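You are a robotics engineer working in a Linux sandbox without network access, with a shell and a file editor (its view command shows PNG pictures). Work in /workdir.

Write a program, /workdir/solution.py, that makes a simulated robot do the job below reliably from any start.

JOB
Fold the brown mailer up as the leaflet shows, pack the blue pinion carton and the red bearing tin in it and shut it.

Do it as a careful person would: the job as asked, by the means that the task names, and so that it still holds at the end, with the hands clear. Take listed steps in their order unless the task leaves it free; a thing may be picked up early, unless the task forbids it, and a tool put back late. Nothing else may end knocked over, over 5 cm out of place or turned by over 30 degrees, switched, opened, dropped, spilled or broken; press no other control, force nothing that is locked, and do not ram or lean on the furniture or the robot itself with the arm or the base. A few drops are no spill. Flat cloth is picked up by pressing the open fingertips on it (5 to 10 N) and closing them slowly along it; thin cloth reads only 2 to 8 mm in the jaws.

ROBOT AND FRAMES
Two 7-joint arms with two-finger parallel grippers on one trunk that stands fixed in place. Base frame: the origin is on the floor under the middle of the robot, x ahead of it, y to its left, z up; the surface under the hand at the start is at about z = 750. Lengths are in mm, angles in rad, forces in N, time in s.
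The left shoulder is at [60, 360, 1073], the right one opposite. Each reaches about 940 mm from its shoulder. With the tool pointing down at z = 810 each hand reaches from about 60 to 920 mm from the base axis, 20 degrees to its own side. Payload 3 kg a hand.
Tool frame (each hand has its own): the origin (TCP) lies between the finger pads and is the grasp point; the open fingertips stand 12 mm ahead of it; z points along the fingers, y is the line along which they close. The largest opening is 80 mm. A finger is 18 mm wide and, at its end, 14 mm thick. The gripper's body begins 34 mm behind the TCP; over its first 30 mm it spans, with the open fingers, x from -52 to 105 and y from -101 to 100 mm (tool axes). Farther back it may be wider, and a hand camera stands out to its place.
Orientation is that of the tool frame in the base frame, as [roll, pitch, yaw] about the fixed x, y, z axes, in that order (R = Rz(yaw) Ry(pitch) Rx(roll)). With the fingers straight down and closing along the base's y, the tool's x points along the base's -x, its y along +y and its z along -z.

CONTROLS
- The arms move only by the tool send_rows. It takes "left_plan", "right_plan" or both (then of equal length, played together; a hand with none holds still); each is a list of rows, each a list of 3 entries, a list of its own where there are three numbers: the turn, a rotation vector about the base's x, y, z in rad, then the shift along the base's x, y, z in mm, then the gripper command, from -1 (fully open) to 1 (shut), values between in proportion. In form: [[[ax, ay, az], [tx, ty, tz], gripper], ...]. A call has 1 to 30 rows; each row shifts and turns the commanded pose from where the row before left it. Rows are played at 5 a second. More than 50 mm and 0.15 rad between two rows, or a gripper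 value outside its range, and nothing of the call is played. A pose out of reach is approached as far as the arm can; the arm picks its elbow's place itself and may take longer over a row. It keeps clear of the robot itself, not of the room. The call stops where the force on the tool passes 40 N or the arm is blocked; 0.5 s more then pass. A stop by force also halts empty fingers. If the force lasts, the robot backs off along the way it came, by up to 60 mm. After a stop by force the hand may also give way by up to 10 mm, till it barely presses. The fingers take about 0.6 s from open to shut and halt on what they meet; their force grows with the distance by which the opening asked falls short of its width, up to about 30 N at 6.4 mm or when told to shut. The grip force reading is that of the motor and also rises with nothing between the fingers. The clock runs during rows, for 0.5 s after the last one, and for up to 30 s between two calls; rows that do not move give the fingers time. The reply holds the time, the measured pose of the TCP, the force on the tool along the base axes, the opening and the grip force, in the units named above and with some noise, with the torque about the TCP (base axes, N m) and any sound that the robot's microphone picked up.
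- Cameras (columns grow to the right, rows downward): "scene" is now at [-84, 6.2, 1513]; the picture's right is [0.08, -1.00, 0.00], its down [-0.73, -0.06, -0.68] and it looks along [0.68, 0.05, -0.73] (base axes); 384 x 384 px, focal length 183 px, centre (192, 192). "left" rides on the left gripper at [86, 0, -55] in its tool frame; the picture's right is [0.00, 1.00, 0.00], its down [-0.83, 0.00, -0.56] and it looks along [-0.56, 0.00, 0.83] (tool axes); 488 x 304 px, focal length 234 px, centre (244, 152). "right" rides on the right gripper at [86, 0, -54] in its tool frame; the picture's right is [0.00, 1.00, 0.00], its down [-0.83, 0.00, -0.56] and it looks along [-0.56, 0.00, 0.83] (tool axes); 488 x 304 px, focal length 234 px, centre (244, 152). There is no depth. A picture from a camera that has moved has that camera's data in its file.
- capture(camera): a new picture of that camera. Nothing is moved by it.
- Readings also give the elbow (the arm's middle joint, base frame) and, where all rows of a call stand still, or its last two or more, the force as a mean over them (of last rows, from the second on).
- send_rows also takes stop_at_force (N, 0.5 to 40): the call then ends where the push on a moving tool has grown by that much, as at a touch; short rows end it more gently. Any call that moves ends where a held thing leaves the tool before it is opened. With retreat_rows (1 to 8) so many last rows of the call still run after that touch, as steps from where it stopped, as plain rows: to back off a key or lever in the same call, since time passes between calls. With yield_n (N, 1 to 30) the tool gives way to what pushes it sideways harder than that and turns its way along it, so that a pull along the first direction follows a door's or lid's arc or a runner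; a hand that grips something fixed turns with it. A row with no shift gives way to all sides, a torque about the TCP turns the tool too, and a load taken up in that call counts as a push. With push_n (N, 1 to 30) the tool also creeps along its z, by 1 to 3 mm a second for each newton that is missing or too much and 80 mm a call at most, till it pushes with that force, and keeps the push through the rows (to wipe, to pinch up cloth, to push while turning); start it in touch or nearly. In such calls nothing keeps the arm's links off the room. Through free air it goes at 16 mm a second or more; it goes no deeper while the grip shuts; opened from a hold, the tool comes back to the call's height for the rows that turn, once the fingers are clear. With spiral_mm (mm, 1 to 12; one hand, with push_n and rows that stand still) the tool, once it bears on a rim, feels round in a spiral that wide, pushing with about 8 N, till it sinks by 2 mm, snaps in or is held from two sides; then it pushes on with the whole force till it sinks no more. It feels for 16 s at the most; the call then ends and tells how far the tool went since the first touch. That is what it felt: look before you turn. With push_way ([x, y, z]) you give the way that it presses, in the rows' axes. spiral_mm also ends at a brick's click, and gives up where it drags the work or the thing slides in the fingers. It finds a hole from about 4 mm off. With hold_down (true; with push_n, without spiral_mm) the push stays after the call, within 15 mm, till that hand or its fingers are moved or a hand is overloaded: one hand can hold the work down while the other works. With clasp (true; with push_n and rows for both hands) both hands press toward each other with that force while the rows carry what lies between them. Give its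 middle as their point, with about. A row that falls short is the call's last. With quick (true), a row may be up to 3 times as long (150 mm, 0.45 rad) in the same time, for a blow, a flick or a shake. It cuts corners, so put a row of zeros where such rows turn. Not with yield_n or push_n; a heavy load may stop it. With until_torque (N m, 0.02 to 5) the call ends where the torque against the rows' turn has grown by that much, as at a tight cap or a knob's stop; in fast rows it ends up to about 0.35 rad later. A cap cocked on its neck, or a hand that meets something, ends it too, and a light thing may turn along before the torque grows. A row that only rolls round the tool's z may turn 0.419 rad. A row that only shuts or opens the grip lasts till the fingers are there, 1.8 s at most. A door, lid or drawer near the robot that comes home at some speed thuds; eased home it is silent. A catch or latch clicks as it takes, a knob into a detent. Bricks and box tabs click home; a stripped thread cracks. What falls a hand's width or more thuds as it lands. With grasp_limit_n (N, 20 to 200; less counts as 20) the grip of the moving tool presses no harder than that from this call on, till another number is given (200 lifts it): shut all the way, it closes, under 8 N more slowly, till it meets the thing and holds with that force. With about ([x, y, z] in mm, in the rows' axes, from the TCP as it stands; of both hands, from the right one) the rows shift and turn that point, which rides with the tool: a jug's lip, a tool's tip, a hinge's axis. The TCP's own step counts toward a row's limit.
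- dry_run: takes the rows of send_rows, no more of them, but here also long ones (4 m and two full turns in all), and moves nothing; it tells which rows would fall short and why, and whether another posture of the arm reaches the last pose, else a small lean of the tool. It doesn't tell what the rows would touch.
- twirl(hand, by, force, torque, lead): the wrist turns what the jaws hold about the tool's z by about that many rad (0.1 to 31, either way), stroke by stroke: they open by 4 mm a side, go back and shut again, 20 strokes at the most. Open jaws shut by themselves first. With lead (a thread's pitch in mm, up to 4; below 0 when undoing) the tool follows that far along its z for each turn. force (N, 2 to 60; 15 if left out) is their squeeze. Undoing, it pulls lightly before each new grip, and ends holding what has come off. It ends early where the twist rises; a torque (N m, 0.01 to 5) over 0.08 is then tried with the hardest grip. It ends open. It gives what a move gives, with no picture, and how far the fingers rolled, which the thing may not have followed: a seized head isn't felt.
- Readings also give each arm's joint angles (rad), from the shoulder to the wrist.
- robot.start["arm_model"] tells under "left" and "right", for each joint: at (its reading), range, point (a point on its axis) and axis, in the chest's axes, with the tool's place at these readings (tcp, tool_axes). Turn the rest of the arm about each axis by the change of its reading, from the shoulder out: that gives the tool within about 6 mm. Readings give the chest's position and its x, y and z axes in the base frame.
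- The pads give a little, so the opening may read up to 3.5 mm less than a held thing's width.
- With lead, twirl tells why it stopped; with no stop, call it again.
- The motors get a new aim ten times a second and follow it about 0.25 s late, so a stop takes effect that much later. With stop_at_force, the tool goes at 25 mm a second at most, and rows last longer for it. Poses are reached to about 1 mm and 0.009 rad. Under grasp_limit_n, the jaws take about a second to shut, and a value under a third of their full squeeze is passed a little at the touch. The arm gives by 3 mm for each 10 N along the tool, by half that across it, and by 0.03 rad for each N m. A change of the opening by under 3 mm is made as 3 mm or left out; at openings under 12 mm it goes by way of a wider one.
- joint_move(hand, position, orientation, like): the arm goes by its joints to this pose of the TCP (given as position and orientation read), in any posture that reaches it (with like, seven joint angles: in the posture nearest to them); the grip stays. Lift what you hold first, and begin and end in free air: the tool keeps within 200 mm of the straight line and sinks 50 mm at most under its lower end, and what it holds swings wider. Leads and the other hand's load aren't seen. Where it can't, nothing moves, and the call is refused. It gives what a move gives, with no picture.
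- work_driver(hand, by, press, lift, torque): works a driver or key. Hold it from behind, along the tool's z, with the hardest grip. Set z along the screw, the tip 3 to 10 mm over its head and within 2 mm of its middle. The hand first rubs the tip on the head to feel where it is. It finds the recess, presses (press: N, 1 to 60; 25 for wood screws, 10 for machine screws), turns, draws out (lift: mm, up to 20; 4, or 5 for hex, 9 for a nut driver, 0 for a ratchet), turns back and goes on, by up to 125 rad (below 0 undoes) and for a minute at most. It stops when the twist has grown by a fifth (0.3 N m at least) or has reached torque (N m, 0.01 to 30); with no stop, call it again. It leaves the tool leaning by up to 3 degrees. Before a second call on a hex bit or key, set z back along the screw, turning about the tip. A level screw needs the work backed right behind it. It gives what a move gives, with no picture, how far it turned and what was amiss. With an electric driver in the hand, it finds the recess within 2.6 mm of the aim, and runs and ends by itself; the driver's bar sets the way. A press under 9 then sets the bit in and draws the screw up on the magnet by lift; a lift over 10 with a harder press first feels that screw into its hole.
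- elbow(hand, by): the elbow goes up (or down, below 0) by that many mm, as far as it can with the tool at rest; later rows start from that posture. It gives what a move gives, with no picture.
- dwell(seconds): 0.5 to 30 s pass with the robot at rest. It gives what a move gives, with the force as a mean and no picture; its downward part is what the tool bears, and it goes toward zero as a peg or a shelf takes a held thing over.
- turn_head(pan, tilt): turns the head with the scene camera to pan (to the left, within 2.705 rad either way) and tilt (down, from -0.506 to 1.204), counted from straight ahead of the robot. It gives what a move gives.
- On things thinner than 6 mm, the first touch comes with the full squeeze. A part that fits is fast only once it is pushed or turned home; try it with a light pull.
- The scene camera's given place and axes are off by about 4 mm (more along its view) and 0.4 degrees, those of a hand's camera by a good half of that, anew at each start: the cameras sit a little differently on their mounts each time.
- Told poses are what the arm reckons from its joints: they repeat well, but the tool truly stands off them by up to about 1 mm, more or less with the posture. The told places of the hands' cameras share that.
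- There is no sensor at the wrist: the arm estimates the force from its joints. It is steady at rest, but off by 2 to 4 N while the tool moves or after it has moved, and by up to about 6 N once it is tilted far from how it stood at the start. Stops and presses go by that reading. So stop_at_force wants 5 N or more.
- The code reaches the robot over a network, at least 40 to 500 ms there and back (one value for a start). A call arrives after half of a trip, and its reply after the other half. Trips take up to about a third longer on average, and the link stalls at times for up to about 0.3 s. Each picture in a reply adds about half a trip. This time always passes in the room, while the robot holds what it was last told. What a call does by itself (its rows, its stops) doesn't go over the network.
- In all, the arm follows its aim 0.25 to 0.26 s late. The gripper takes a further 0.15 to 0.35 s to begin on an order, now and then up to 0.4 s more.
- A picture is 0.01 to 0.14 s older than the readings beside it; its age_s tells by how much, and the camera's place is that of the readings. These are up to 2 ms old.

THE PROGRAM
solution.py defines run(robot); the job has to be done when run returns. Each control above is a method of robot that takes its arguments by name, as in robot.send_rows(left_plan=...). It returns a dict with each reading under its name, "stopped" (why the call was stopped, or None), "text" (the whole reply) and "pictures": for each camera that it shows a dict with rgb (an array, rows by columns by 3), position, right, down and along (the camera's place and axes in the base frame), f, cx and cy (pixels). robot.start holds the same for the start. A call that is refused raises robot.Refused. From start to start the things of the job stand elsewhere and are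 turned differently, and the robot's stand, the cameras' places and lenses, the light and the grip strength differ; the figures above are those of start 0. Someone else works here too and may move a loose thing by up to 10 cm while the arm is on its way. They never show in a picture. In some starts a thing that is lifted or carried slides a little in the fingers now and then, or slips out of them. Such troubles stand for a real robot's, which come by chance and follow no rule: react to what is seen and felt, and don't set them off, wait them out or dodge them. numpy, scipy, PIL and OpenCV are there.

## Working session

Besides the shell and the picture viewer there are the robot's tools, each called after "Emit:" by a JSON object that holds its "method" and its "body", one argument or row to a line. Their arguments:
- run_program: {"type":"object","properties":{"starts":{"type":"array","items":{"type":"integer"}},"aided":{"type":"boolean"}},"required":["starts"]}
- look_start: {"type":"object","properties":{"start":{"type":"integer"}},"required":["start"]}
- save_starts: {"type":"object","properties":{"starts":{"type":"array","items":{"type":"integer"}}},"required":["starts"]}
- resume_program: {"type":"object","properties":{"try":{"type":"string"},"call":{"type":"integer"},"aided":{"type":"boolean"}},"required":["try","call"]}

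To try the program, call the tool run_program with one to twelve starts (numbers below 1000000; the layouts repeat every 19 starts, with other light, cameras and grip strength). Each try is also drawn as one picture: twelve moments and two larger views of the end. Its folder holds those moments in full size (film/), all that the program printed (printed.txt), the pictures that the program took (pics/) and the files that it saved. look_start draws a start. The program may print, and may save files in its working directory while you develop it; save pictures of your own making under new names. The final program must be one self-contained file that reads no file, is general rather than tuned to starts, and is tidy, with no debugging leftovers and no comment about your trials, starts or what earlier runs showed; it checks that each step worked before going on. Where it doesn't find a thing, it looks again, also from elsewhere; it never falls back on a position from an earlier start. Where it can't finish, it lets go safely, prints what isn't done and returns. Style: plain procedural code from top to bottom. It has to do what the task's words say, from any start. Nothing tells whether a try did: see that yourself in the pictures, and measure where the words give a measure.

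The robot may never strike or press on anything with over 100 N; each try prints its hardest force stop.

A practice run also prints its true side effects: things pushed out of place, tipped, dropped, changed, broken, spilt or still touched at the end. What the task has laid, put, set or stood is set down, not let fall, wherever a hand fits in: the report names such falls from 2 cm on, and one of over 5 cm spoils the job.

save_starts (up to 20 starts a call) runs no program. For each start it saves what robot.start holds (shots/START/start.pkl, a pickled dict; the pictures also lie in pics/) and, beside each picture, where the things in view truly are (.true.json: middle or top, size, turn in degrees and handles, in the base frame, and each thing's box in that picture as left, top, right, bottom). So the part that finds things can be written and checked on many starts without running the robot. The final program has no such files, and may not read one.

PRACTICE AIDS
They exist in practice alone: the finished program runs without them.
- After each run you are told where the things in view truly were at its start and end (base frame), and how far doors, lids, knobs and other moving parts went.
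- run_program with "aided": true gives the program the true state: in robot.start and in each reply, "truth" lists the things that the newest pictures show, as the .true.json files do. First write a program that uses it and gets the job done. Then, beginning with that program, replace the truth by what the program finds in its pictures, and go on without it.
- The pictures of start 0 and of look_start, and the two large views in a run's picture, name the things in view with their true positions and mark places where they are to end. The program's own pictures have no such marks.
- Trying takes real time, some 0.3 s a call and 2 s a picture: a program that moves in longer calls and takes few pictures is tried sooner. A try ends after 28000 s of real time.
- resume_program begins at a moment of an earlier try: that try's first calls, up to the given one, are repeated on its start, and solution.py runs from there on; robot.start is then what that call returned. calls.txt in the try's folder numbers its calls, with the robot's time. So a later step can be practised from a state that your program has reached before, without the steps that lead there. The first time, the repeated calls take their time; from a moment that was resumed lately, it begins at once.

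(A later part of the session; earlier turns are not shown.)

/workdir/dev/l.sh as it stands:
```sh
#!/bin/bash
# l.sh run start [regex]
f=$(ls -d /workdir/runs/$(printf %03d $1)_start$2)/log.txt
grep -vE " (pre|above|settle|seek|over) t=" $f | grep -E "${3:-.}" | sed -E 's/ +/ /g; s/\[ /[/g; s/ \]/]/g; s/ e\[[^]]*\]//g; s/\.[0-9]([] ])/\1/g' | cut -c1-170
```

```bash
cd /workdir; cat dev/mock.py dev/arm.py rect.py dev/mont.py; ls runs/018_start5 runs/018_start5/* | head -50
```

```text
import pickle,json,sys,os,runpy,numpy as np
from scipy.spatial.transform import Rotation as Rot
sys.path.insert(0,'/workdir/dev'); from arm import Arm,gap
PAR=(43,85,80,45,55)
class Robot:
    class Refused(Exception): pass
    def __init__(s,n):
        s.start=pickle.load(open('/workdir/shots/%d/start.pkl'%n,'rb'))
        s.start['truth']=json.load(open('/workdir/shots/%d/pics/000_scene.true.json'%n))['things']
        s.r=dict(s.start); s.r['stopped']=None; s.r['text']=''; s.n=0; s.arm={h:Arm(s.start,h) for h in('left','right')}
    def rep(s,dt): s.r=dict(s.r); s.r['clock']+=dt; s.n+=1; return s.r
    def send_rows(s,**k):
        s.r=dict(s.r); tr={}
        for h in('left','right'):
            if h+'_plan' not in k: continue
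            pl=k[h+'_plan']; assert 1<=len(pl)<=30; json.dumps(pl)
            p=np.array(s.r[h+'_position']); R=Rot.from_euler('xyz',s.r[h+'_orientation'])
            for a,t,g in pl:
                assert np.linalg.norm(a)<=.15 and np.linalg.norm(t)<=50 and -1<=g<=1,(a,t,g)
                p=p+t; R=Rot.from_rotvec(a)*R; tr.setdefault(h,[]).append((p,R.as_matrix()))
            s.r[h+'_position']=list(p); s.r[h+'_orientation']=list(R.as_euler('xyz')); s.r[h+'_finger_gap']=40*(1-g)
        w=999;bad=''
        for i in sorted(set(list(range(0,len(pl),2))+[len(pl)-1])):
            for h in tr:
                a=s.arm[h]
                if a.ik(*tr[h][i])>5e-3: bad=h+' unreachable'
                m=np.minimum(a.q-a.rng[:,0],a.rng[:,1]-a.q)
                if m.min()<.03 and not bad: bad='%s joint %d limit'%(h,m.argmin()+1)
            w=min(w,gap(s.arm['left'],s.arm['right'],PAR))
        if w<25 or bad: open('log.txt','a').write('   CLEAR arms call %d gap %.0f %s\n'%(s.n+1,w,bad))
        return s.rep(.7+.2*len(pl))
    def capture(s,camera): return s.rep(.4)
    def dwell(s,seconds): return s.rep(seconds)
    def __getattr__(s,n): return lambda **k: s.rep(1)
os.makedirs('/tmp/mock',exist_ok=True); os.chdir('/tmp/mock')
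for n in map(int,sys.argv[1:] or [5]):
    if os.path.exists('log.txt'): os.remove('log.txt')
    r=Robot(n); runpy.run_path('/workdir/solution.py')['run'](r)
    print(n,'calls',r.n,'time %.0f'%r.r['clock']); sys.stdout.flush(); os.system('grep -A1 CLEAR log.txt | grep -v ^-- | cut -c1-42 | paste -s -d" " | fold -w 200')
import numpy as np
from scipy.spatial.transform import Rotation as Rot
def rv(a,t):
    K=np.array([[0,-a[2],a[1]],[a[2],0,-a[0]],[-a[1],a[0],0]]); return np.eye(3)+np.sin(t)*K+(1-np.cos(t))*K@K
class Arm:
    def __init__(s,start,h):
        m=start['arm_model'][h]; s.c=np.array(start['chest position']); s.q0=np.array(m['at']); s.q=np.array(start[h+'_joint angles'])
        s.P=np.array(m['point'])+s.c; s.A=np.array(m['axis']); s.A/=np.linalg.norm(s.A,axis=1)[:,None]; s.t=np.array(m['tcp'])+s.c; s.R=np.array(m['tool_axes']).T; s.rng=np.array(m['range'])
    def fk(s,q):
        R=np.eye(3);t=np.zeros(3);P=[];A=[]
        for i in range(7):
            P.append(R@s.P[i]+t);A.append(R@s.A[i]); r=rv(s.A[i],q[i]-s.q0[i]); t=R@(s.P[i]-r@s.P[i])+t; R=R@r
        return R@s.t+t,R@s.R,np.array(P),np.array(A)
    def ik(s,p,R,n=8):
        q=s.q.copy()
        for _ in range(n):
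            t,Q,P,A=s.fk(q); e=np.r_[(p-t)/300,Rot.from_matrix(R@Q.T).as_rotvec()]
            J=np.vstack([np.cross(A,t-P).T/300,A.T])
            free=np.ones(7,bool)
            for k in range(2):
                d=np.zeros(7); Jf=J[:,free]; d[free]=Jf.T@np.linalg.solve(Jf@Jf.T+1e-4*np.eye(6),e)
                free&=~(((q+d<s.rng[:,0])|(q+d>s.rng[:,1])))
            q=np.clip(q+np.clip(d,-.3,.3),s.rng[:,0],s.rng[:,1])
            if np.abs(e).max()<2e-4: break
        s.q=q; return np.abs(e).max()
    def spheres(s,b=(70,45,55,48,55)):
        t,R,P,A=s.fk(s.q); w=P[4]; back=A[4]; side=A[5]
        if (P[3]-w)@back<0: back=-back
        S=[(*(w+side*b[0]+back*k),b[1]) for k in(0,60,120)]+[(*(w+side*30+back*190),b[4]),(*(w+back*260),60),(*P[3],65),(*w,b[2])]
        S+=[(*(t-R[:,2]*k),b[3]) for k in(135,175,215)]
        H=[(*(t-R[:,2]*70+R[:,1]*k),b[3]-3) for k in(-58,0,58)]
        return np.array(S),np.array(H)
def gap(a,b,par=(70,45,55,48,55)):
    (Sa,Ha),(Sb,Hb)=a.spheres(par),b.spheres(par)
    f=lambda X,Y:(np.linalg.norm(X[:,None,:3]-Y[None,:,:3],axis=2)-X[:,None,3]-Y[None,:,3]).min()
    return min(f(Sa,np.vstack([Sb,Hb])),f(Ha,Sb))
if __name__=='__main__':
    import pickle,json,copy
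    st=pickle.load(open('/workdir/shots/5/start.pkl','rb')); V=np.diag([-1.,1,-1]); o=np.array([500,-50,950.]); D=[]
    for ry,ly,dz,az,k,b,why in json.load(open('/workdir/runs/017_start5/probe.json')):
        if 'other' not in why or k<5: continue
        R,L=Arm(st,'right'),Arm(st,'left'); R.ik(o,Rot.from_euler('z',ry,degrees=True).as_matrix()@V,40)
        L.ik(o+[b*np.cos(np.radians(az)),b*np.sin(np.radians(az)),dz],Rot.from_euler('z',ly,degrees=True).as_matrix()@V,40); D.append((L,R,az,dz))
    from scipy.optimize import least_squares
    r=least_squares(lambda p:[gap(a,b,p) for a,b,*_ in D],[70,45,55,48,55],loss='soft_l1',f_scale=5,max_nfev=15)
    print(r.x.round(),r.fun.round().reshape(-1,6)[:12],r.fun.std())
import cv2,json,numpy as np,sys
def load(p):
    c=json.load(open(p+'.json')); c['rgb']=cv2.imread(p+'.png')[:,:,::-1].copy(); return c
def proj(c,P):
    d=P-np.array(c['position']); z=d@np.array(c['along'])
    return np.stack([c['cx']+c['f']*(d@np.array(c['right']))/z, c['cy']+c['f']*(d@np.array(c['down']))/z],-1)
def rect(c,o,yaw,ur,vr,s,z=753):
    U=np.array([np.cos(yaw),np.sin(yaw),0]);V=np.array([-np.sin(yaw),np.cos(yaw),0])
    u=np.arange(ur[1],ur[0],-1/s);v=np.arange(vr[1],vr[0],-1/s)
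    P=np.array([o[0],o[1],z])+u[:,None,None]*U+v[None,:,None]*V
    q=proj(c,P).astype(np.float32)-0.5
    return cv2.remap(c['rgb'],q[...,0],q[...,1],cv2.INTER_CUBIC)
if __name__=='__main__':
    out=[]
    for n,ur,vr in [('018',(-120,130),(-20,230)),('020',(30,280),(-125,125))]:
        c=load('runs/002_start0/pics/'+n+'_left')
        s=4
        im=rect(c,(379,-49),np.radians(-20),ur,vr,s)[:,:,::-1].copy()
        for u in range(ur[0]//20*20,ur[1],20):
            y=int((ur[1]-u)*s); cv2.line(im,(0,y),(2000,y),(255,0,0),1); cv2.putText(im,str(u),(0,y),0,.5,(0,0,255))
        for v in range(vr[0]//20*20,vr[1],20):
            x=int((vr[1]-v)*s); cv2.line(im,(x,0),(x,2000),(255,0,0),1); cv2.putText(im,str(v),(x,12),0,.5,(0,0,255))
        out.append(im)
    cv2.imwrite('m.png',np.hstack(out))
import cv2,numpy as np,sys,glob
# usage: mont.py run cols scale names...
run=sys.argv[1]; d=sorted(glob.glob('/workdir/runs/*'))[-1] if run=='-' else glob.glob('/workdir/runs/%03d*'%int(run))[0]
cols=int(sys.argv[2]); k=float(sys.argv[3]); names=sys.argv[4:]
fs=[f for f in sorted(glob.glob(d+'/pics/*.png')) if '000_' not in f] if not names else [g for n in names for g in sorted(glob.glob(d+'/pics/'+n+'*.png'))]
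ims=[]
for f in fs:
    i=cv2.imread(f)
    if 'scene' in f: i=cv2.resize(i[120:272,70:314],(488,304),interpolation=cv2.INTER_CUBIC)
    else: i=i[::-1,::-1]
    i=cv2.resize(i,None,fx=k,fy=k,interpolation=cv2.INTER_CUBIC); i=np.clip(i*min(2,120/i.mean()),0,255).astype(np.uint8)
    cv2.putText(i,f.split('/')[-1][:-4],(3,14),0,.5,(0,255,255)); ims.append(i)
while len(ims)%cols: ims.append(ims[0]*0)
cv2.imwrite('/workdir/m.png',np.vstack([np.hstack(ims[i:i+cols]) for i in range(0,len(ims),cols)]))
runs/018_start5/calls.txt
runs/018_start5/film.png
runs/018_start5/log.txt
runs/018_start5/printed.txt
runs/018_start5/solution.py

runs/018_start5:
calls.txt
film
film.png
log.txt
pics
printed.txt
solution.py

runs/018_start5/film:
00_0s.png
01_11s.png
02_26s.png
03_37s.png
04_50s.png
05_65s.png
06_83s.png
07_95s.png
08_110s.png
09_125s.png
10_141s.png
11_143s.png

runs/018_start5/pics:
000_left.json
000_left.png
000_right.json
000_right.png
000_scene.json
000_scene.png
002_right.json
002_right.png
018_right.json
018_right.png
038_left.json
038_left.png
061_scene.json
061_scene.png
077_scene.json
077_scene.png
078_left.json
078_left.png
```

View /workdir/start0/pics/000_scene.png

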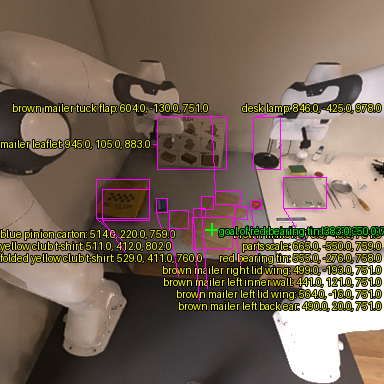

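Emit:
{"method": "run_program", "body": {
  "starts": [5,12,13],
  "aided": true
}}

```text
start 5: the program ran to its end; ended at 158 s after 66 calls; force stops 1, the hardest at 40 N; side effects: spares mailer right side is still touched; spares mailer right roll is still touched; picture: runs/019_start5/film.png
truly, at the start (base frame, mm): brown mailer middle [434.0, -8.0, 751.0], turned -94.0 degrees; blue pinion carton middle [538.0, 269.0, 759.0], turned 21.0 degrees; brown mailer inside top [438.0, -8.0, 753.0], turned -94.0 degrees; red bearing tin middle [535.0, -203.0, 758.0], turned -56.0 degrees; brown mailer left inner wall middle [447.0, 172.0, 751.0], turned to -0.0 degrees (shut 90.0, open 0.0); brown mailer left wall top middle [444.0, 140.0, 751.0], turned to -0.0 degrees (shut 90.0, open 0.0); brown mailer left back ear middle [521.0, 89.0, 751.0], turned to 0.0 degrees (shut 90.0, open 0.0); brown mailer left outer wall middle [442.0, 106.0, 751.0], turned to -0.0 degrees (shut 90.0, open 0.0); brown mailer left lid wing middle [603.0, 75.0, 751.0], turned to 0.0 degrees (shut 90.0, open 0.0); brown mailer right lid wing middle [589.0, -113.0, 751.0], turned to 0.0 degrees (shut 90.0, open 0.0); parts scale middle [665.0, -500.0, 759.0], turned -90.0 degrees; yellow club t-shirt middle [511.0, 462.0, 802.0], its own corners (two of the hem, then the upper outer ends) [[631.0, 483.0, 805.0], [628.0, 418.0, 800.0], [541.0, 391.0, 801.0], [545.0, 534.0, 803.0]], the middle of its top edge [636.0, 462.0, 799.0], 27% lying open; brown mailer right back ear middle [507.0, -116.0, 751.0], turned to 0.0 degrees (shut 90.0, open 0.0); brown mailer right inner wall middle [421.0, -188.0, 751.0], turned to -0.0 degrees (shut 90.0, open 0.0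); brown mailer left front ear middle [361.0, 100.0, 751.0], turned to -0.0 degrees (shut 90.0, open 0.0); folded yellow club t-shirt middle [531.0, 469.0, 781.0], turned -89.0 degrees
truly, at the end (base frame, mm): brown mailer middle [441.0, 1.0, 752.0], turned -91.0 degrees; blue pinion carton middle [538.0, 269.0, 759.0], turned 21.0 degrees; brown mailer inside top [445.0, 1.0, 753.0], turned -91.0 degrees; red bearing tin middle [535.0, -203.0, 758.0], turned -56.0 degrees; brown mailer right wall top middle [439.0, -147.0, 751.0], turned to 1.3 degrees (shut 90.0, open 0.0); brown mailer right outer wall middle [439.0, -113.0, 751.0], turned to -0.1 degrees (shut 90.0, open 0.0); brown mailer right inner wall middle [438.0, -180.0, 752.0], turned to -0.0 degrees (shut 90.0, open 0.0); brown mailer right front ear middle [359.0, -100.0, 752.0], turned to -0.0 degrees (shut 90.0, open 0.0); brown mailer right back ear middle [520.0, -103.0, 752.0], turned to 0.0 degrees (shut 90.0, open 0.0); brown mailer front wall middle [360.0, 2.0, 752.0], turned to 1.7 degrees (shut 90.0, open 0.0); brown mailer back wall middle [523.0, -1.0, 752.0], turned to 0.0 degrees (shut 90.0, open 0.0); brown mailer right lid wing middle [602.0, -96.0, 752.0], turned to -0.0 degrees (shut 90.0, open 0.0); brown mailer lid middle [604.0, -2.0, 752.0], turned to -0.1 degrees (shut 90.0, open 0.0); brown mailer left lid wing middle [605.0, 92.0, 752.0], turned to 0.0 degrees (shut 90.0, open 0.0); brown mailer tuck flap middle [680.0, -3.0, 755.0], turned to 8.3 degrees (shut 90.0, open 0.0); brown mailer left back ear middle [524.0, 102.0, 752.0], turned to 0.1 degrees (shut 90.0, open 0.0)
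truly, parts that move: brown mailer left inner wall turns from 90 (shut) to 0 (open) degrees: -0 at the start, -0 to -0 on the way, -0 at the end; brown mailer left wall top turns from 90 (shut) to 0 (open) degrees: -0 at the start, -0 to -0 on the way, -0 at the end; brown mailer left back ear turns from 90 (shut) to 0 (open) degrees: 0 at the start, 0 to 0.1 on the way, 0.1 at the end; brown mailer left outer wall turns from 90 (shut) to 0 (open) degrees: -0 at the start, -0 to 0.4 on the way, 0 at the end; brown mailer left lid wing turns from 90 (shut) to 0 (open) degrees: 0 at the start, 0 to 0 on the way, 0 at the end; brown mailer right lid wing turns from 90 (shut) to 0 (open) degrees: 0 at the start, 0 to 0 on the way, -0 at the end; brown mailer right back ear turns from 90 (shut) to 0 (open) degrees: 0 at the start, 0 to 0 on the way, 0 at the end; brown mailer right inner wall turns from 90 (shut) to 0 (open) degrees: -0 at the start, -0 to -0 on the way, -0 at the end

start 12: the program ran to its end; ended at 163 s after 84 calls; force stops 2, the hardest at 40 N; side effects: spares mailer right side is still touched; spares mailer right roll is still touched; picture: runs/019_start12/film.png
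truly, at the start (base frame, mm): brown mailer middle [439.0, -45.0, 751.0], turned -79.0 degrees; blue pinion carton middle [525.0, 243.0, 759.0], turned -1.0 degrees; brown mailer inside top [443.0, -44.0, 753.0], turned -79.0 degrees; red bearing tin middle [568.0, -238.0, 758.0], turned -78.0 degrees; brown mailer right inner wall middle [473.0, -222.0, 751.0], turned to -0.0 degrees (shut 90.0, open 0.0); brown mailer right wall top middle [467.0, -190.0, 751.0], turned to -0.0 degrees (shut 90.0, open 0.0); brown mailer right outer wall middle [461.0, -157.0, 751.0], turned to -0.0 degrees (shut 90.0, open 0.0); brown mailer right back ear middle [538.0, -130.0, 751.0], turned to 0.0 degrees (shut 90.0, open 0.0); brown mailer left lid wing middle [580.0, 79.0, 751.0], turned to 0.0 degrees (shut 90.0, open 0.0); brown mailer right lid wing middle [616.0, -106.0, 751.0], turned to 0.0 degrees (shut 90.0, open 0.0); brown mailer right front ear middle [379.0, -161.0, 751.0], turned to -0.0 degrees (shut 90.0, open 0.0); yellow club t-shirt middle [511.0, 412.0, 802.0], its own corners (two of the hem, then the upper outer ends) [[631.0, 433.0, 805.0], [628.0, 368.0, 800.0], [541.0, 341.0, 801.0], [545.0, 484.0, 803.0]], the middle of its top edge [636.0, 412.0, 799.0], 27% lying open; brown mailer left back ear middle [498.0, 71.0, 751.0], turned to 0.0 degrees (shut 90.0, open 0.0); brown mailer back wall middle [520.0, -29.0, 751.0], turned to -0.0 degrees (shut 90.0, open 0.0); folded yellow club t-shirt middle [531.0, 419.0, 781.0], turned -89.0 degrees; mailer leaflet middle [870.0, 95.0, 883.0], turned -91.0 degrees
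truly, at the end (base frame, mm): brown mailer middle [459.0, 1.0, 752.0], turned -87.0 degrees; blue pinion carton middle [525.0, 243.0, 759.0], turned -1.0 degrees; brown mailer inside top [463.0, 2.0, 753.0], turned -87.0 degrees; red bearing tin middle [568.0, -238.0, 758.0], turned -78.0 degrees; brown mailer right wall top middle [467.0, -146.0, 751.0], turned to 1.1 degrees (shut 90.0, open 0.0); brown mailer right outer wall middle [465.0, -112.0, 751.0], turned to -0.1 degrees (shut 90.0, open 0.0); brown mailer right inner wall middle [468.0, -179.0, 752.0], turned to 0.0 degrees (shut 90.0, open 0.0); brown mailer right front ear middle [384.0, -105.0, 753.0], turned to 0.0 degrees (shut 90.0, open 0.0); brown mailer right back ear middle [545.0, -97.0, 752.0], turned to 0.2 degrees (shut 90.0, open 0.0); brown mailer front wall middle [377.0, -3.0, 753.0], turned to 2.3 degrees (shut 90.0, open 0.0); brown mailer back wall middle [541.0, 6.0, 752.0], turned to 0.0 degrees (shut 90.0, open 0.0); brown mailer right lid wing middle [626.0, -84.0, 752.0], turned to 0.0 degrees (shut 90.0, open 0.0); brown mailer lid middle [621.0, 10.0, 752.0], turned to 0.0 degrees (shut 90.0, open 0.0); brown mailer left lid wing middle [616.0, 104.0, 752.0], turned to 0.1 degrees (shut 90.0, open 0.0); brown mailer tuck flap middle [697.0, 14.0, 752.0], turned to -0.0 degrees (shut 90.0, open 0.0); brown mailer left back ear middle [533.0, 108.0, 752.0], turned to 0.2 degrees (shut 90.0, open 0.0)
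truly, parts that move: brown mailer right inner wall turns from 90 (shut) to 0 (open) degrees: -0 at the start, -0 to -0 on the way, 0 at the end; brown mailer right wall top turns from 90 (shut) to 0 (open) degrees: -0 at the start, -0 to 1.1 on the way, 1.1 at the end; brown mailer right outer wall turns from 90 (shut) to 0 (open) degrees: -0 at the start, -0.1 to 0.3 on the way, -0.1 at the end; brown mailer right back ear turns from 90 (shut) to 0 (open) degrees: 0 at the start, 0 to 0.2 on the way, 0.2 at the end; brown mailer left lid wing turns from 90 (shut) to 0 (open) degrees: 0 at the start, 0 to 0.1 on the way, 0.1 at the end; brown mailer right lid wing turns from 90 (shut) to 0 (open) degrees: 0 at the start, 0 to 0.1 on the way, 0 at the end; brown mailer right front ear turns from 90 (shut) to 0 (open) degrees: -0 at the start, -0 to -0 on the way, 0 at the end; brown mailer left back ear turns from 90 (shut) to 0 (open) degrees: 0 at the start, 0 to 0.2 on the way, 0.2 at the end

start 13: the program ran to its end; ended at 148 s after 73 calls; force stops 3, the hardest at 44 N; side effects: spares mailer right roll is still touched; spares mailer right inner is still touched; picture: runs/019_start13/film.png
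truly, at the start (base frame, mm): brown mailer middle [474.0, -69.0, 751.0], turned -83.0 degrees; blue pinion carton middle [568.0, 216.0, 759.0], turned -15.0 degrees; brown mailer inside top [478.0, -68.0, 753.0], turned -83.0 degrees; red bearing tin middle [614.0, -249.0, 758.0], turned -67.0 degrees; brown mailer right inner wall middle [497.0, -248.0, 751.0], turned to -0.0 degrees (shut 90.0, open 0.0); brown mailer right wall top middle [492.0, -216.0, 751.0], turned to -0.0 degrees (shut 90.0, open 0.0); brown mailer left inner wall middle [451.0, 110.0, 751.0], turned to -0.0 degrees (shut 90.0, open 0.0); brown mailer right outer wall middle [488.0, -182.0, 751.0], turned to -0.0 degrees (shut 90.0, open 0.0); brown mailer left wall top middle [455.0, 78.0, 751.0], turned to -0.0 degrees (shut 90.0, open 0.0); brown mailer right back ear middle [567.0, -160.0, 751.0], turned to 0.0 degrees (shut 90.0, open 0.0); yellow club t-shirt middle [561.0, 412.0, 802.0], its own corners (two of the hem, then the upper outer ends) [[681.0, 433.0, 805.0], [678.0, 368.0, 800.0], [591.0, 341.0, 801.0], [595.0, 484.0, 803.0]], the middle of its top edge [686.0, 412.0, 799.0], 27% lying open; brown mailer left outer wall middle [459.0, 44.0, 751.0], turned to -0.0 degrees (shut 90.0, open 0.0); brown mailer left back ear middle [541.0, 43.0, 751.0], turned to 0.0 degrees (shut 90.0, open 0.0); brown mailer right front ear middle [407.0, -181.0, 751.0], turned to -0.0 degrees (shut 90.0, open 0.0); instruction sheet middle [435.0, -450.0, 750.0], its own corners [[323.0, -387.0, 750.0], [338.0, -535.0, 750.0], [547.0, -513.0, 750.0], [532.0, -366.0, 750.0]], 100% lying open; brown mailer right lid wing middle [647.0, -142.0, 751.0], turned to 0.0 degrees (shut 90.0, open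 0.0)
truly, at the end (base frame, mm): brown mailer middle [458.0, -8.0, 752.0], turned -92.0 degrees; blue pinion carton middle [572.0, 221.0, 759.0], turned -17.0 degrees; brown mailer inside top [462.0, -9.0, 753.0], turned -92.0 degrees; red bearing tin middle [614.0, -249.0, 758.0], turned -67.0 degrees; brown mailer right back ear middle [533.0, -114.0, 759.0], turned to 0.7 degrees (shut 90.0, open 0.0); brown mailer right wall top middle [452.0, -156.0, 751.0], turned to -0.5 degrees (shut 90.0, open 0.0); brown mailer right outer wall middle [453.0, -122.0, 752.0], turned to -0.7 degrees (shut 90.0, open 0.0); brown mailer tuck flap middle [661.0, -16.0, 851.0], turned to 14.3 degrees (shut 90.0, open 0.0); brown mailer right inner wall middle [451.0, -189.0, 751.0], turned to 1.1 degrees (shut 90.0, open 0.0); brown mailer right lid wing middle [603.0, -108.0, 799.0], turned to 0.2 degrees (shut 90.0, open 0.0); brown mailer right front ear middle [395.0, -108.0, 780.0], turned to -9.1 degrees (shut 90.0, open 0.0); brown mailer back wall middle [539.0, -11.0, 759.0], turned to 14.0 degrees (shut 90.0, open 0.0); brown mailer left lid wing middle [610.0, 80.0, 798.0], turned to 0.5 degrees (shut 90.0, open 0.0); brown mailer lid middle [607.0, -14.0, 798.0], turned to 25.5 degrees (shut 90.0, open 0.0); brown mailer front wall middle [402.0, -6.0, 782.0], turned to 81.8 degrees (shut 90.0, open 0.0); brown mailer left back ear middle [541.0, 91.0, 759.0], turned to 0.2 degrees (shut 90.0, open 0.0)
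truly, parts that move: brown mailer right inner wall turns from 90 (shut) to 0 (open) degrees: -0 at the start, -0.1 to 8 on the way, 1.1 at the end; brown mailer right wall top turns from 90 (shut) to 0 (open) degrees: -0 at the start, -1.2 to 5.2 on the way, -0.5 at the end; brown mailer left inner wall turns from 90 (shut) to 0 (open) degrees: -0 at the start, -0 to -0 on the way, 0 at the end; brown mailer right outer wall turns from 90 (shut) to 0 (open) degrees: -0 at the start, -15.2 to 0.6 on the way, -0.7 at the end; brown mailer left wall top turns from 90 (shut) to 0 (open) degrees: -0 at the start, -0 to -0 on the way, -0 at the end; brown mailer right back ear turns from 90 (shut) to 0 (open) degrees: 0 at the start, 0 to 0.7 on the way, 0.7 at the end; brown mailer left outer wall turns from 90 (shut) to 0 (open) degrees: -0 at the start, -0 to 0.4 on the way, 0.1 at the end; brown mailer left back ear turns from 90 (shut) to 0 (open) degrees: 0 at the start, 0 to 0.3 on the way, 0.2 at the end
```

```bash
cd /workdir; dev/l.sh 19 5 | head -70
```

```text
frame 434 -7 -3 n=4 res 0.3
2 snap right | -0 -0 1 y-0 t0
frame 433 -7 -4 n=13 res 0.6
5 press t=10 r p[0 -0 17.] F[0 -0 4] g79 | 0 -0 1 y-0 t0
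6 drag t=11 r p[0 -0 17.] F[0 -1 5] g80 | -0 -8 1 y-3 t0
7 up t=13 r p[-0 -0 28] F[0 -0 -0] g80 | -0 -8 2 y-3 t0
frame 434 -3 -3 n=13 res 0.5
10 press t=18 r p[0 0 17] F[-0 -0 4] g79 | 0 0 1 y0 t0
11 drag t=20 r p[1 0 17.] F[-1 -2 7] g79 | -0 -4 1 y-2 t0
12 up t=21 r p[1. -0 28] F[-0 0 -1] g80 | -0 -4 2 y-2 t0
frame 434 1 -2 n=13 res 0.6
14 snap right | -0 -0 2 y0 t0
left [276.9, 268.9, 1299]
left [337.9, 364.9, 1243]
right [182.8, -268.9, 1361]
right [290.1, -377.0, 1304]
19 press t=38 l p[36 10 17] F[-4 6 26] g80 | 1 -0 1 y0 t0
22 bite t=44 r p[-120 -25. 12] F[-6 -3 0] g12 | 1 -0 1 y0 t0
23 lift t=47 r p[-114 -25 36] F[0 -0 -1] g11 STOP stopped in row 10 (left hand): limit at 40 N ; reset | 2 -0 1 y0 t0
24 again t=49 r p[-125 -25 13] F[-0 1. -1.] g11 | 2 -0 1 y0 t0
25 bite t=51 r p[-118 -25 12] F[-3 0 -0] g11 | 2 -0 1 y0 t0
26 bite t=53 r p[-117 -25 12] F[-3 0 -0] g11 | 4 -0 1 y0 t0
27 bite t=54 r p[-115 -25 12] F[-3. 0 -0] g11 | 6 -0 1 y0 t0
28 raise t=58 r p[-80 -25 60] F[0 0 -1.] g11 F=2 | 8 -1 1 y0 t0
29 fold t=63 r p[-22 -26 17] F[-0 1 0.] g11 F=2 | 8 -1 1 y0 t0
30 held 5 F=2 | 8 -1 1 y0 t0
31 back t=72 r p[-103 -26. 117] F[0 0 -0] g11 F=2 | 8 -1 1 y0 t0
32 up t=74 l p[37 9 77] F[-1 0 0.] g80 F=2 | 8 -1 1 y0 t0
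34 snap left F=2 | 8 -1 1 y0 t0
frame 441 -0 -1 n=10 res 0.5
37 press t=84 r p[-14 -30 15] F[-5 -5 21] g63 F=2 | 0 0 1 y-1 t0
40 bite t=89 l p[227 42 17] F[7. 1. 1.] g80 F=2 | 0 0 1 y0 t0
41 lift t=92 l p[219 41 38] F[-0 1 -1] g80 F=2 Lid=1 | 0 0 1 y0 t0
42 again t=94 l p[232 41 15] F[0 0 -0] g80 F=2 Lid=1 | 0 0 1 y0 t0
43 bite t=96 l p[227 42 17] F[6 0 -0] g80 F=2 Lid=1 | 0 0 1 y0 t0
44 raise t=100 l p[193. 42 58.] F[0 0 -0] g80 F=2 tuck=8 | -2 1 1 y0 t0
45 in t=102 l p[183 41 31] F[-1 0 -0] g80 F=2 tuck=8 | -1 1 1 y0 t0
46 shut t=105 l p[214 41 28] F[-0 -0 0.] g0 F=2 tuck=8 | -1 1 1 y0 t0
47 up t=108 l p[149 41 155] F[0. -0 -0] g0 F=2 | -1 1 1 y0 t0
48 up t=111 l p[85 41 183] F[-0 0 1] g0 F=2 | -1 1 1 y0 t0
49 held 4 F=2 | -1 1 1 y0 t0
50 down t=121 l p[211 42 64] F[-0 -0. 0] g0 F=2 tuck=8 | -1 1 1 y0 t0
51 flip t=124 l p[199 41 80] F[-0 0 0] g0 F=2 tuck=8 | -1 1 1 y0 t0
52 z t=126 l p[161 41 129] F[-0 -0 -0] g0 F=2 tuck=8 | 0 1 1 y0 t0
53 snap scene F=2 tuck=8 | 0 1 1 y0 t0
54 z t=128 l p[103 41 156] F[-0 -0 0] g0 F=2 | 0 1 1 y0 t0
55 up t=130 r p[-13 -30 117] F[-0 0 0] g63 F=2 | -1 1 2 y0 t0
59 press t=141 r p[-0 -139 16] F[-2 -3 23] g79 F=2 rT=1 | -1 1 2 y0 t0
61 held 5 F=2 rT=1 | -1 1 2 y0 t0
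62 back t=152 l p[133 42 151] F[-1 0 -0] g0 F=2 rT=1 tuck=8 | -1 1 2 y0 t0
63 open t=155 l p[134 42 152.] F[-1 0 0.] g39 F=2 rT=1 tuck=8 | -1 1 2 y0 t0
64 off t=157 l p[147 41 200.] F[0 0 0] g39 F=2 rT=1 tuck=8 | -1 1 2 y0 t0
65 snap scene F=2 rT=1 tuck=8 | -1 1 2 y0 t0
66 snap left F=2 rT=1 tuck=8 | -1 1 2 y0 t0
```

```bash
cd /workdir; dev/l.sh 19 13 | tail -48
```

```text
frame 474 -29 2 n=13 res 0.5
15 press t=23 r p[-0. -0 17.] F[-1 0 7] g80 | 0 0 1 y-0 t0
16 drag t=24 r p[0 -0 16] F[1 -0 6] g80 | 1 -4 1 y1 t0
17 up t=25 r p[-0 -0 27] F[-0 1 0] g80 | 0 -4 2 y1 t0
frame 474 -23 1 n=13 res 0.6
19 snap right | -0 -0 2 y-0 t0
left [303.0, 268.1, 1269]
left [355.1, 352.9, 1212]
right [188.1, -279.0, 1361]
right [286.9, -406.1, 1303]
24 press t=40 l p[34 9 17] F[-3 3 24] g80 | 1 -0 1 y-0 t0
29 bite t=46 r p[-120 -24 13.] F[-9 0 -0] g12 | 1 -0 1 y1 t0
30 lift t=49 r p[-111 -24 38] F[-0 1 0] g12 F=4 | 2 -0 1 y1 t0
31 again t=51 r p[-125 -24 13] F[-0 1 0] g12 F=4 | 2 -0 1 y1 t0
32 bite t=53 r p[-119 -24 13] F[-4 -0 -0] g12 F=4 | 2 -0 1 y1 t0
33 raise t=56 r p[-83 -24 62] F[-5 1 3] g12 F=67 | 3 -0 1 y1 t0
34 fold t=58 r p[-27 -23 36] F[-2 -0 7.] g12 STOP stopped in row 10 (right hand): limit at 44 N ; reset F=141 lfe=-15 rfe=-15 | 5 -0 1 y1 t0
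35 held 5 F=142 lfe=-17 rfe=-17 | 5 -0 1 y1 t0
36 back t=65 r p[-23 -23 34] F[-2 0 6] g12 STOP stopped in row 2 (right hand): limit at 40 N ; reset F=143 lfe=-21 rfe=-21 | 9 -1 1 y1 t0
37 up t=66 l p[37 9 78] F[-1 -1 -0] g80 F=144 lfe=-19 rfe=-19 | 9 -1 1 y1 t0
39 snap left F=83 lfe=-9 rfe=-9 | 48 4 2 y2 t0
frame 521 -17 2 n=10 res 0.5
42 press t=75 r p[-14. -29 15] F[-6 -1 19] g64 F=83 lfe=-9 rfe=-9 | 0 -0 1 y0 t0
45 bite t=80 l p[227 44. 16] F[8 0. 2.] g80 F=83 lfe=-9 rfe=-9 | 0 1 1 y0 t0
46 lift t=82 l p[224 45 40] F[13 0 1.] g80 F=83 B=2 lfe=-9 rfe=-9 Lid=6 tuck=4 | -1 1 1 y0 t0
47 again t=84 l p[232 42 15] F[-0 -0 -0] g80 F=83 lfe=-9 rfe=-9 tuck=1 | 0 1 1 y0 t0
48 bite t=86 l p[227 42 16] F[7 -2 0] g80 F=83 lfe=-9 rfe=-9 tuck=1 | 0 1 1 y0 t0
49 raise t=89 l p[194 43 60.] F[3 -0 4.] g80 F=83 lfe=-9 rfe=-9 tuck=65 | -2 1 1 y1 t0
50 in t=91 l p[183 42 31] F[2. -0 2] g80 F=83 lfe=-9 rfe=-9 Lid=1 tuck=69 | -2 1 1 y1 t0
51 shut t=92 l p[197 43 33] F[-0 -0 1.] g2 STOP stopped in row 5 (right hand): limit at 40 N ; reset F=82 rfe=-9 rO=1 tuck=87 | -17 5 1 y0 t0
52 up t=96 l p[150 43 155] F[0 0 -1] g2 F=81 B=41 lfe=-9 rfe=-9 Lid=11 tuck=28 | -12 5 3 y0 t1
53 up t=98 l p[84 42 180] F[-1 -1 -6] g2 F=81 B=61 rfe=-9 rO=1 Lid=6 tuck=-6 | -46 6 4 y0 t2
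54 held 4 F=81 B=60 rfe=-9 rO=1 Lid=6 tuck=-6 | -46 6 4 y0 t2
55 down t=107 l p[211 43 67.] F[-1 -0. 1] g2 F=80 B=12 lfe=-9 rfe=-9 tuck=72 | -0 7 1 y-1 t0
56 flip t=109 l p[199 43 81] F[0 0 0] g2 F=80 B=18 lfe=-9 rfe=-9 tuck=63 | -11 5 1 y0 t0
57 z t=111 l p[162 43 130] F[0 1 1] g2 F=80 B=36 rfe=-9 Lid=2 tuck=31 | -27 5 1 y0 t0
58 snap scene F=80 B=36 rfe=-9 Lid=2 tuck=31 | -27 5 1 y0 t0
59 z t=113 l p[104 42 159] F[2 -1. 1] g2 F=91 B=51 rfe=-9 Lid=5 tuck=5 | -57 4 1 y0 t0
60 up t=114 r p[-13 -30 125] F[-1 1 -1] g64 F=83 B=33 rfe=-9 Lid=2 tuck=16 | -79 5 10 y0 t9
64 press t=124 r p[0 -139 15] F[1 0 20] g79 F=82 B=44 rfe=-9 rO=-13 rT=5 rI=8 Lid=2 tuck=14 | -79 6 16 y-1 t0
66 held 5 B=6 rfe=-9 rT=-1 rI=1 Lid=88 tuck=-18 | -84 7 2 y1 t0
67 more t=135 l p[118 51 74] F[14 14 9] g2 F=82 rfe=-9 rbe=1 rT=-1 rI=1 Lid=25 tuck=48 | -92 2 2 y3 t0
68 held 5 F=82 rfe=-9 rbe=1 rT=-1 rI=1 Lid=25 tuck=48 | -92 2 2 y3 t0
69 back t=143 l p[146 36. 106] F[-14 -9 -5] g3 F=82 B=17 rfe=-9 rbe=1 rO=-15 rT=5 rI=8 Lid=11 tuck=44 | -64 12 12 y-5 t2
70 open t=145 l p[144 35 107] F[-1 -1 -0] g39 F=82 B=14 rfe=-9 rbe=1 rO=-1 rI=1 Lid=26 tuck=14 | -63 13 2 y-5 t0 (row 1: the arm can't take that pose from this posture; s
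71 off t=147 l p[177 50 158.] F[-1 -1 1] g39 F=82 B=14 rfe=-9 rbe=1 rO=-1 rI=1 Lid=26 tuck=14 | -63 13 2 y-5 t0
72 snap scene F=82 B=14 rfe=-9 rbe=1 rO=-1 rI=1 Lid=26 tuck=14 | -63 13 2 y-5 t0
73 snap left F=82 B=14 rfe=-9 rbe=1 rO=-1 rI=1 Lid=26 tuck=14 | -63 13 2 y-5 t0
```

```bash
cd /workdir; grep -E " (F|B)=1[3-8][0-9]" runs/0*/log.txt | grep -v 019_start13 | sed -E 's/ +/ /g; s/ e\[[^]]*\]//g' | cut -c1-200 | head -20; echo; dev/l.sh 19 12 | sed -n '20,44p'; cat runs/019_start13/calls.txt | sed -n '30,37p' | cut -c1-200
```

```text
24 snap right | 0 -0 2 y0 t0
left [271.0, 260.1, 1300]
left [340.0, 372.0, 1240]
right [177.2, -268.9, 1364]
right [287.0, -383.0, 1307]
29 press t=46 l p[34 10 16] F[-4. 6 22] g79 | 0 -0 1 y0 t0
34 bite t=52 r p[-120 -25 13] F[-7 -0 1] g11 | 0 -0 1 y0 t0
35 lift t=55 r p[-114 -24 36] F[-0 1 -0] g11 STOP stopped in row 10 (left hand): limit at 40 N ; reset | 1 -0 1 y0 t0
36 again t=57 r p[-125 -26 14.] F[-0 0 0] g11 | 1 -0 1 y0 t0
37 bite t=59 r p[-117 -25 13] F[-1 -0 1] g11 | 3 -1 2 y0 t0
38 bite t=60 r p[-115 -25 13] F[-2 0 2] g11 | 6 -1 1 y0 t0
39 bite t=61 r p[-113 -25 13] F[-2 0 1] g11 | 7 0 1 y0 t0
40 raise t=64 r p[-87 -26 56] F[-1 1 0] g11 STOP stopped in row 11 (left hand): limit at 40 N ; reset F=2 | 19 1 1 y1 t0
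41 fold t=66 r p[-21 -25 17] F[-2. 2 3] g11 F=2 | 19 -0 1 y1 t0
42 held 5 F=2 | 19 -0 1 y1 t0
43 back t=75 r p[-102 -26 117] F[-1 2. 0.] g11 F=2 | 19 -0 1 y1 t0
44 up t=76 l p[35 9 77] F[-0. -0 -1] g79 F=2 | 19 -0 1 y1 t0
46 snap left F=2 | 19 -0 1 y1 t0
frame 458 0 3 n=10 res 0.6
49 press t=85 r p[-14 -29 15] F[-6 -5 22] g64 F=2 | -0 -0 1 y-0 t0
52 bite t=89 l p[224. 41 16] F[0 0 0] g79 F=2 | -0 1 1 y-0 t0
53 bite t=90 l p[221 41 16] F[1 0 0] g79 F=2 | -0 1 1 y-0 t0
54 bite t=92 l p[218 40 16] F[1 1 1] g79 F=2 | -0 1 1 y-0 t0
55 lift t=94 l p[210 41 34] F[0. 0 -1] g79 F=2 | -0 1 1 y-0 t0
56 again t=96 l p[232 41 16] F[-1 0 0] g79 F=2 | 1 1 1 y-0 t0
30 49.0 s send_rows
31 50.9 s send_rows
32 52.6 s send_rows
33 55.6 s send_rows
34 58.5 s send_rows
35 64.2 s dwell
36 65.3 s send_rows
37 66.5 s send_rows
```

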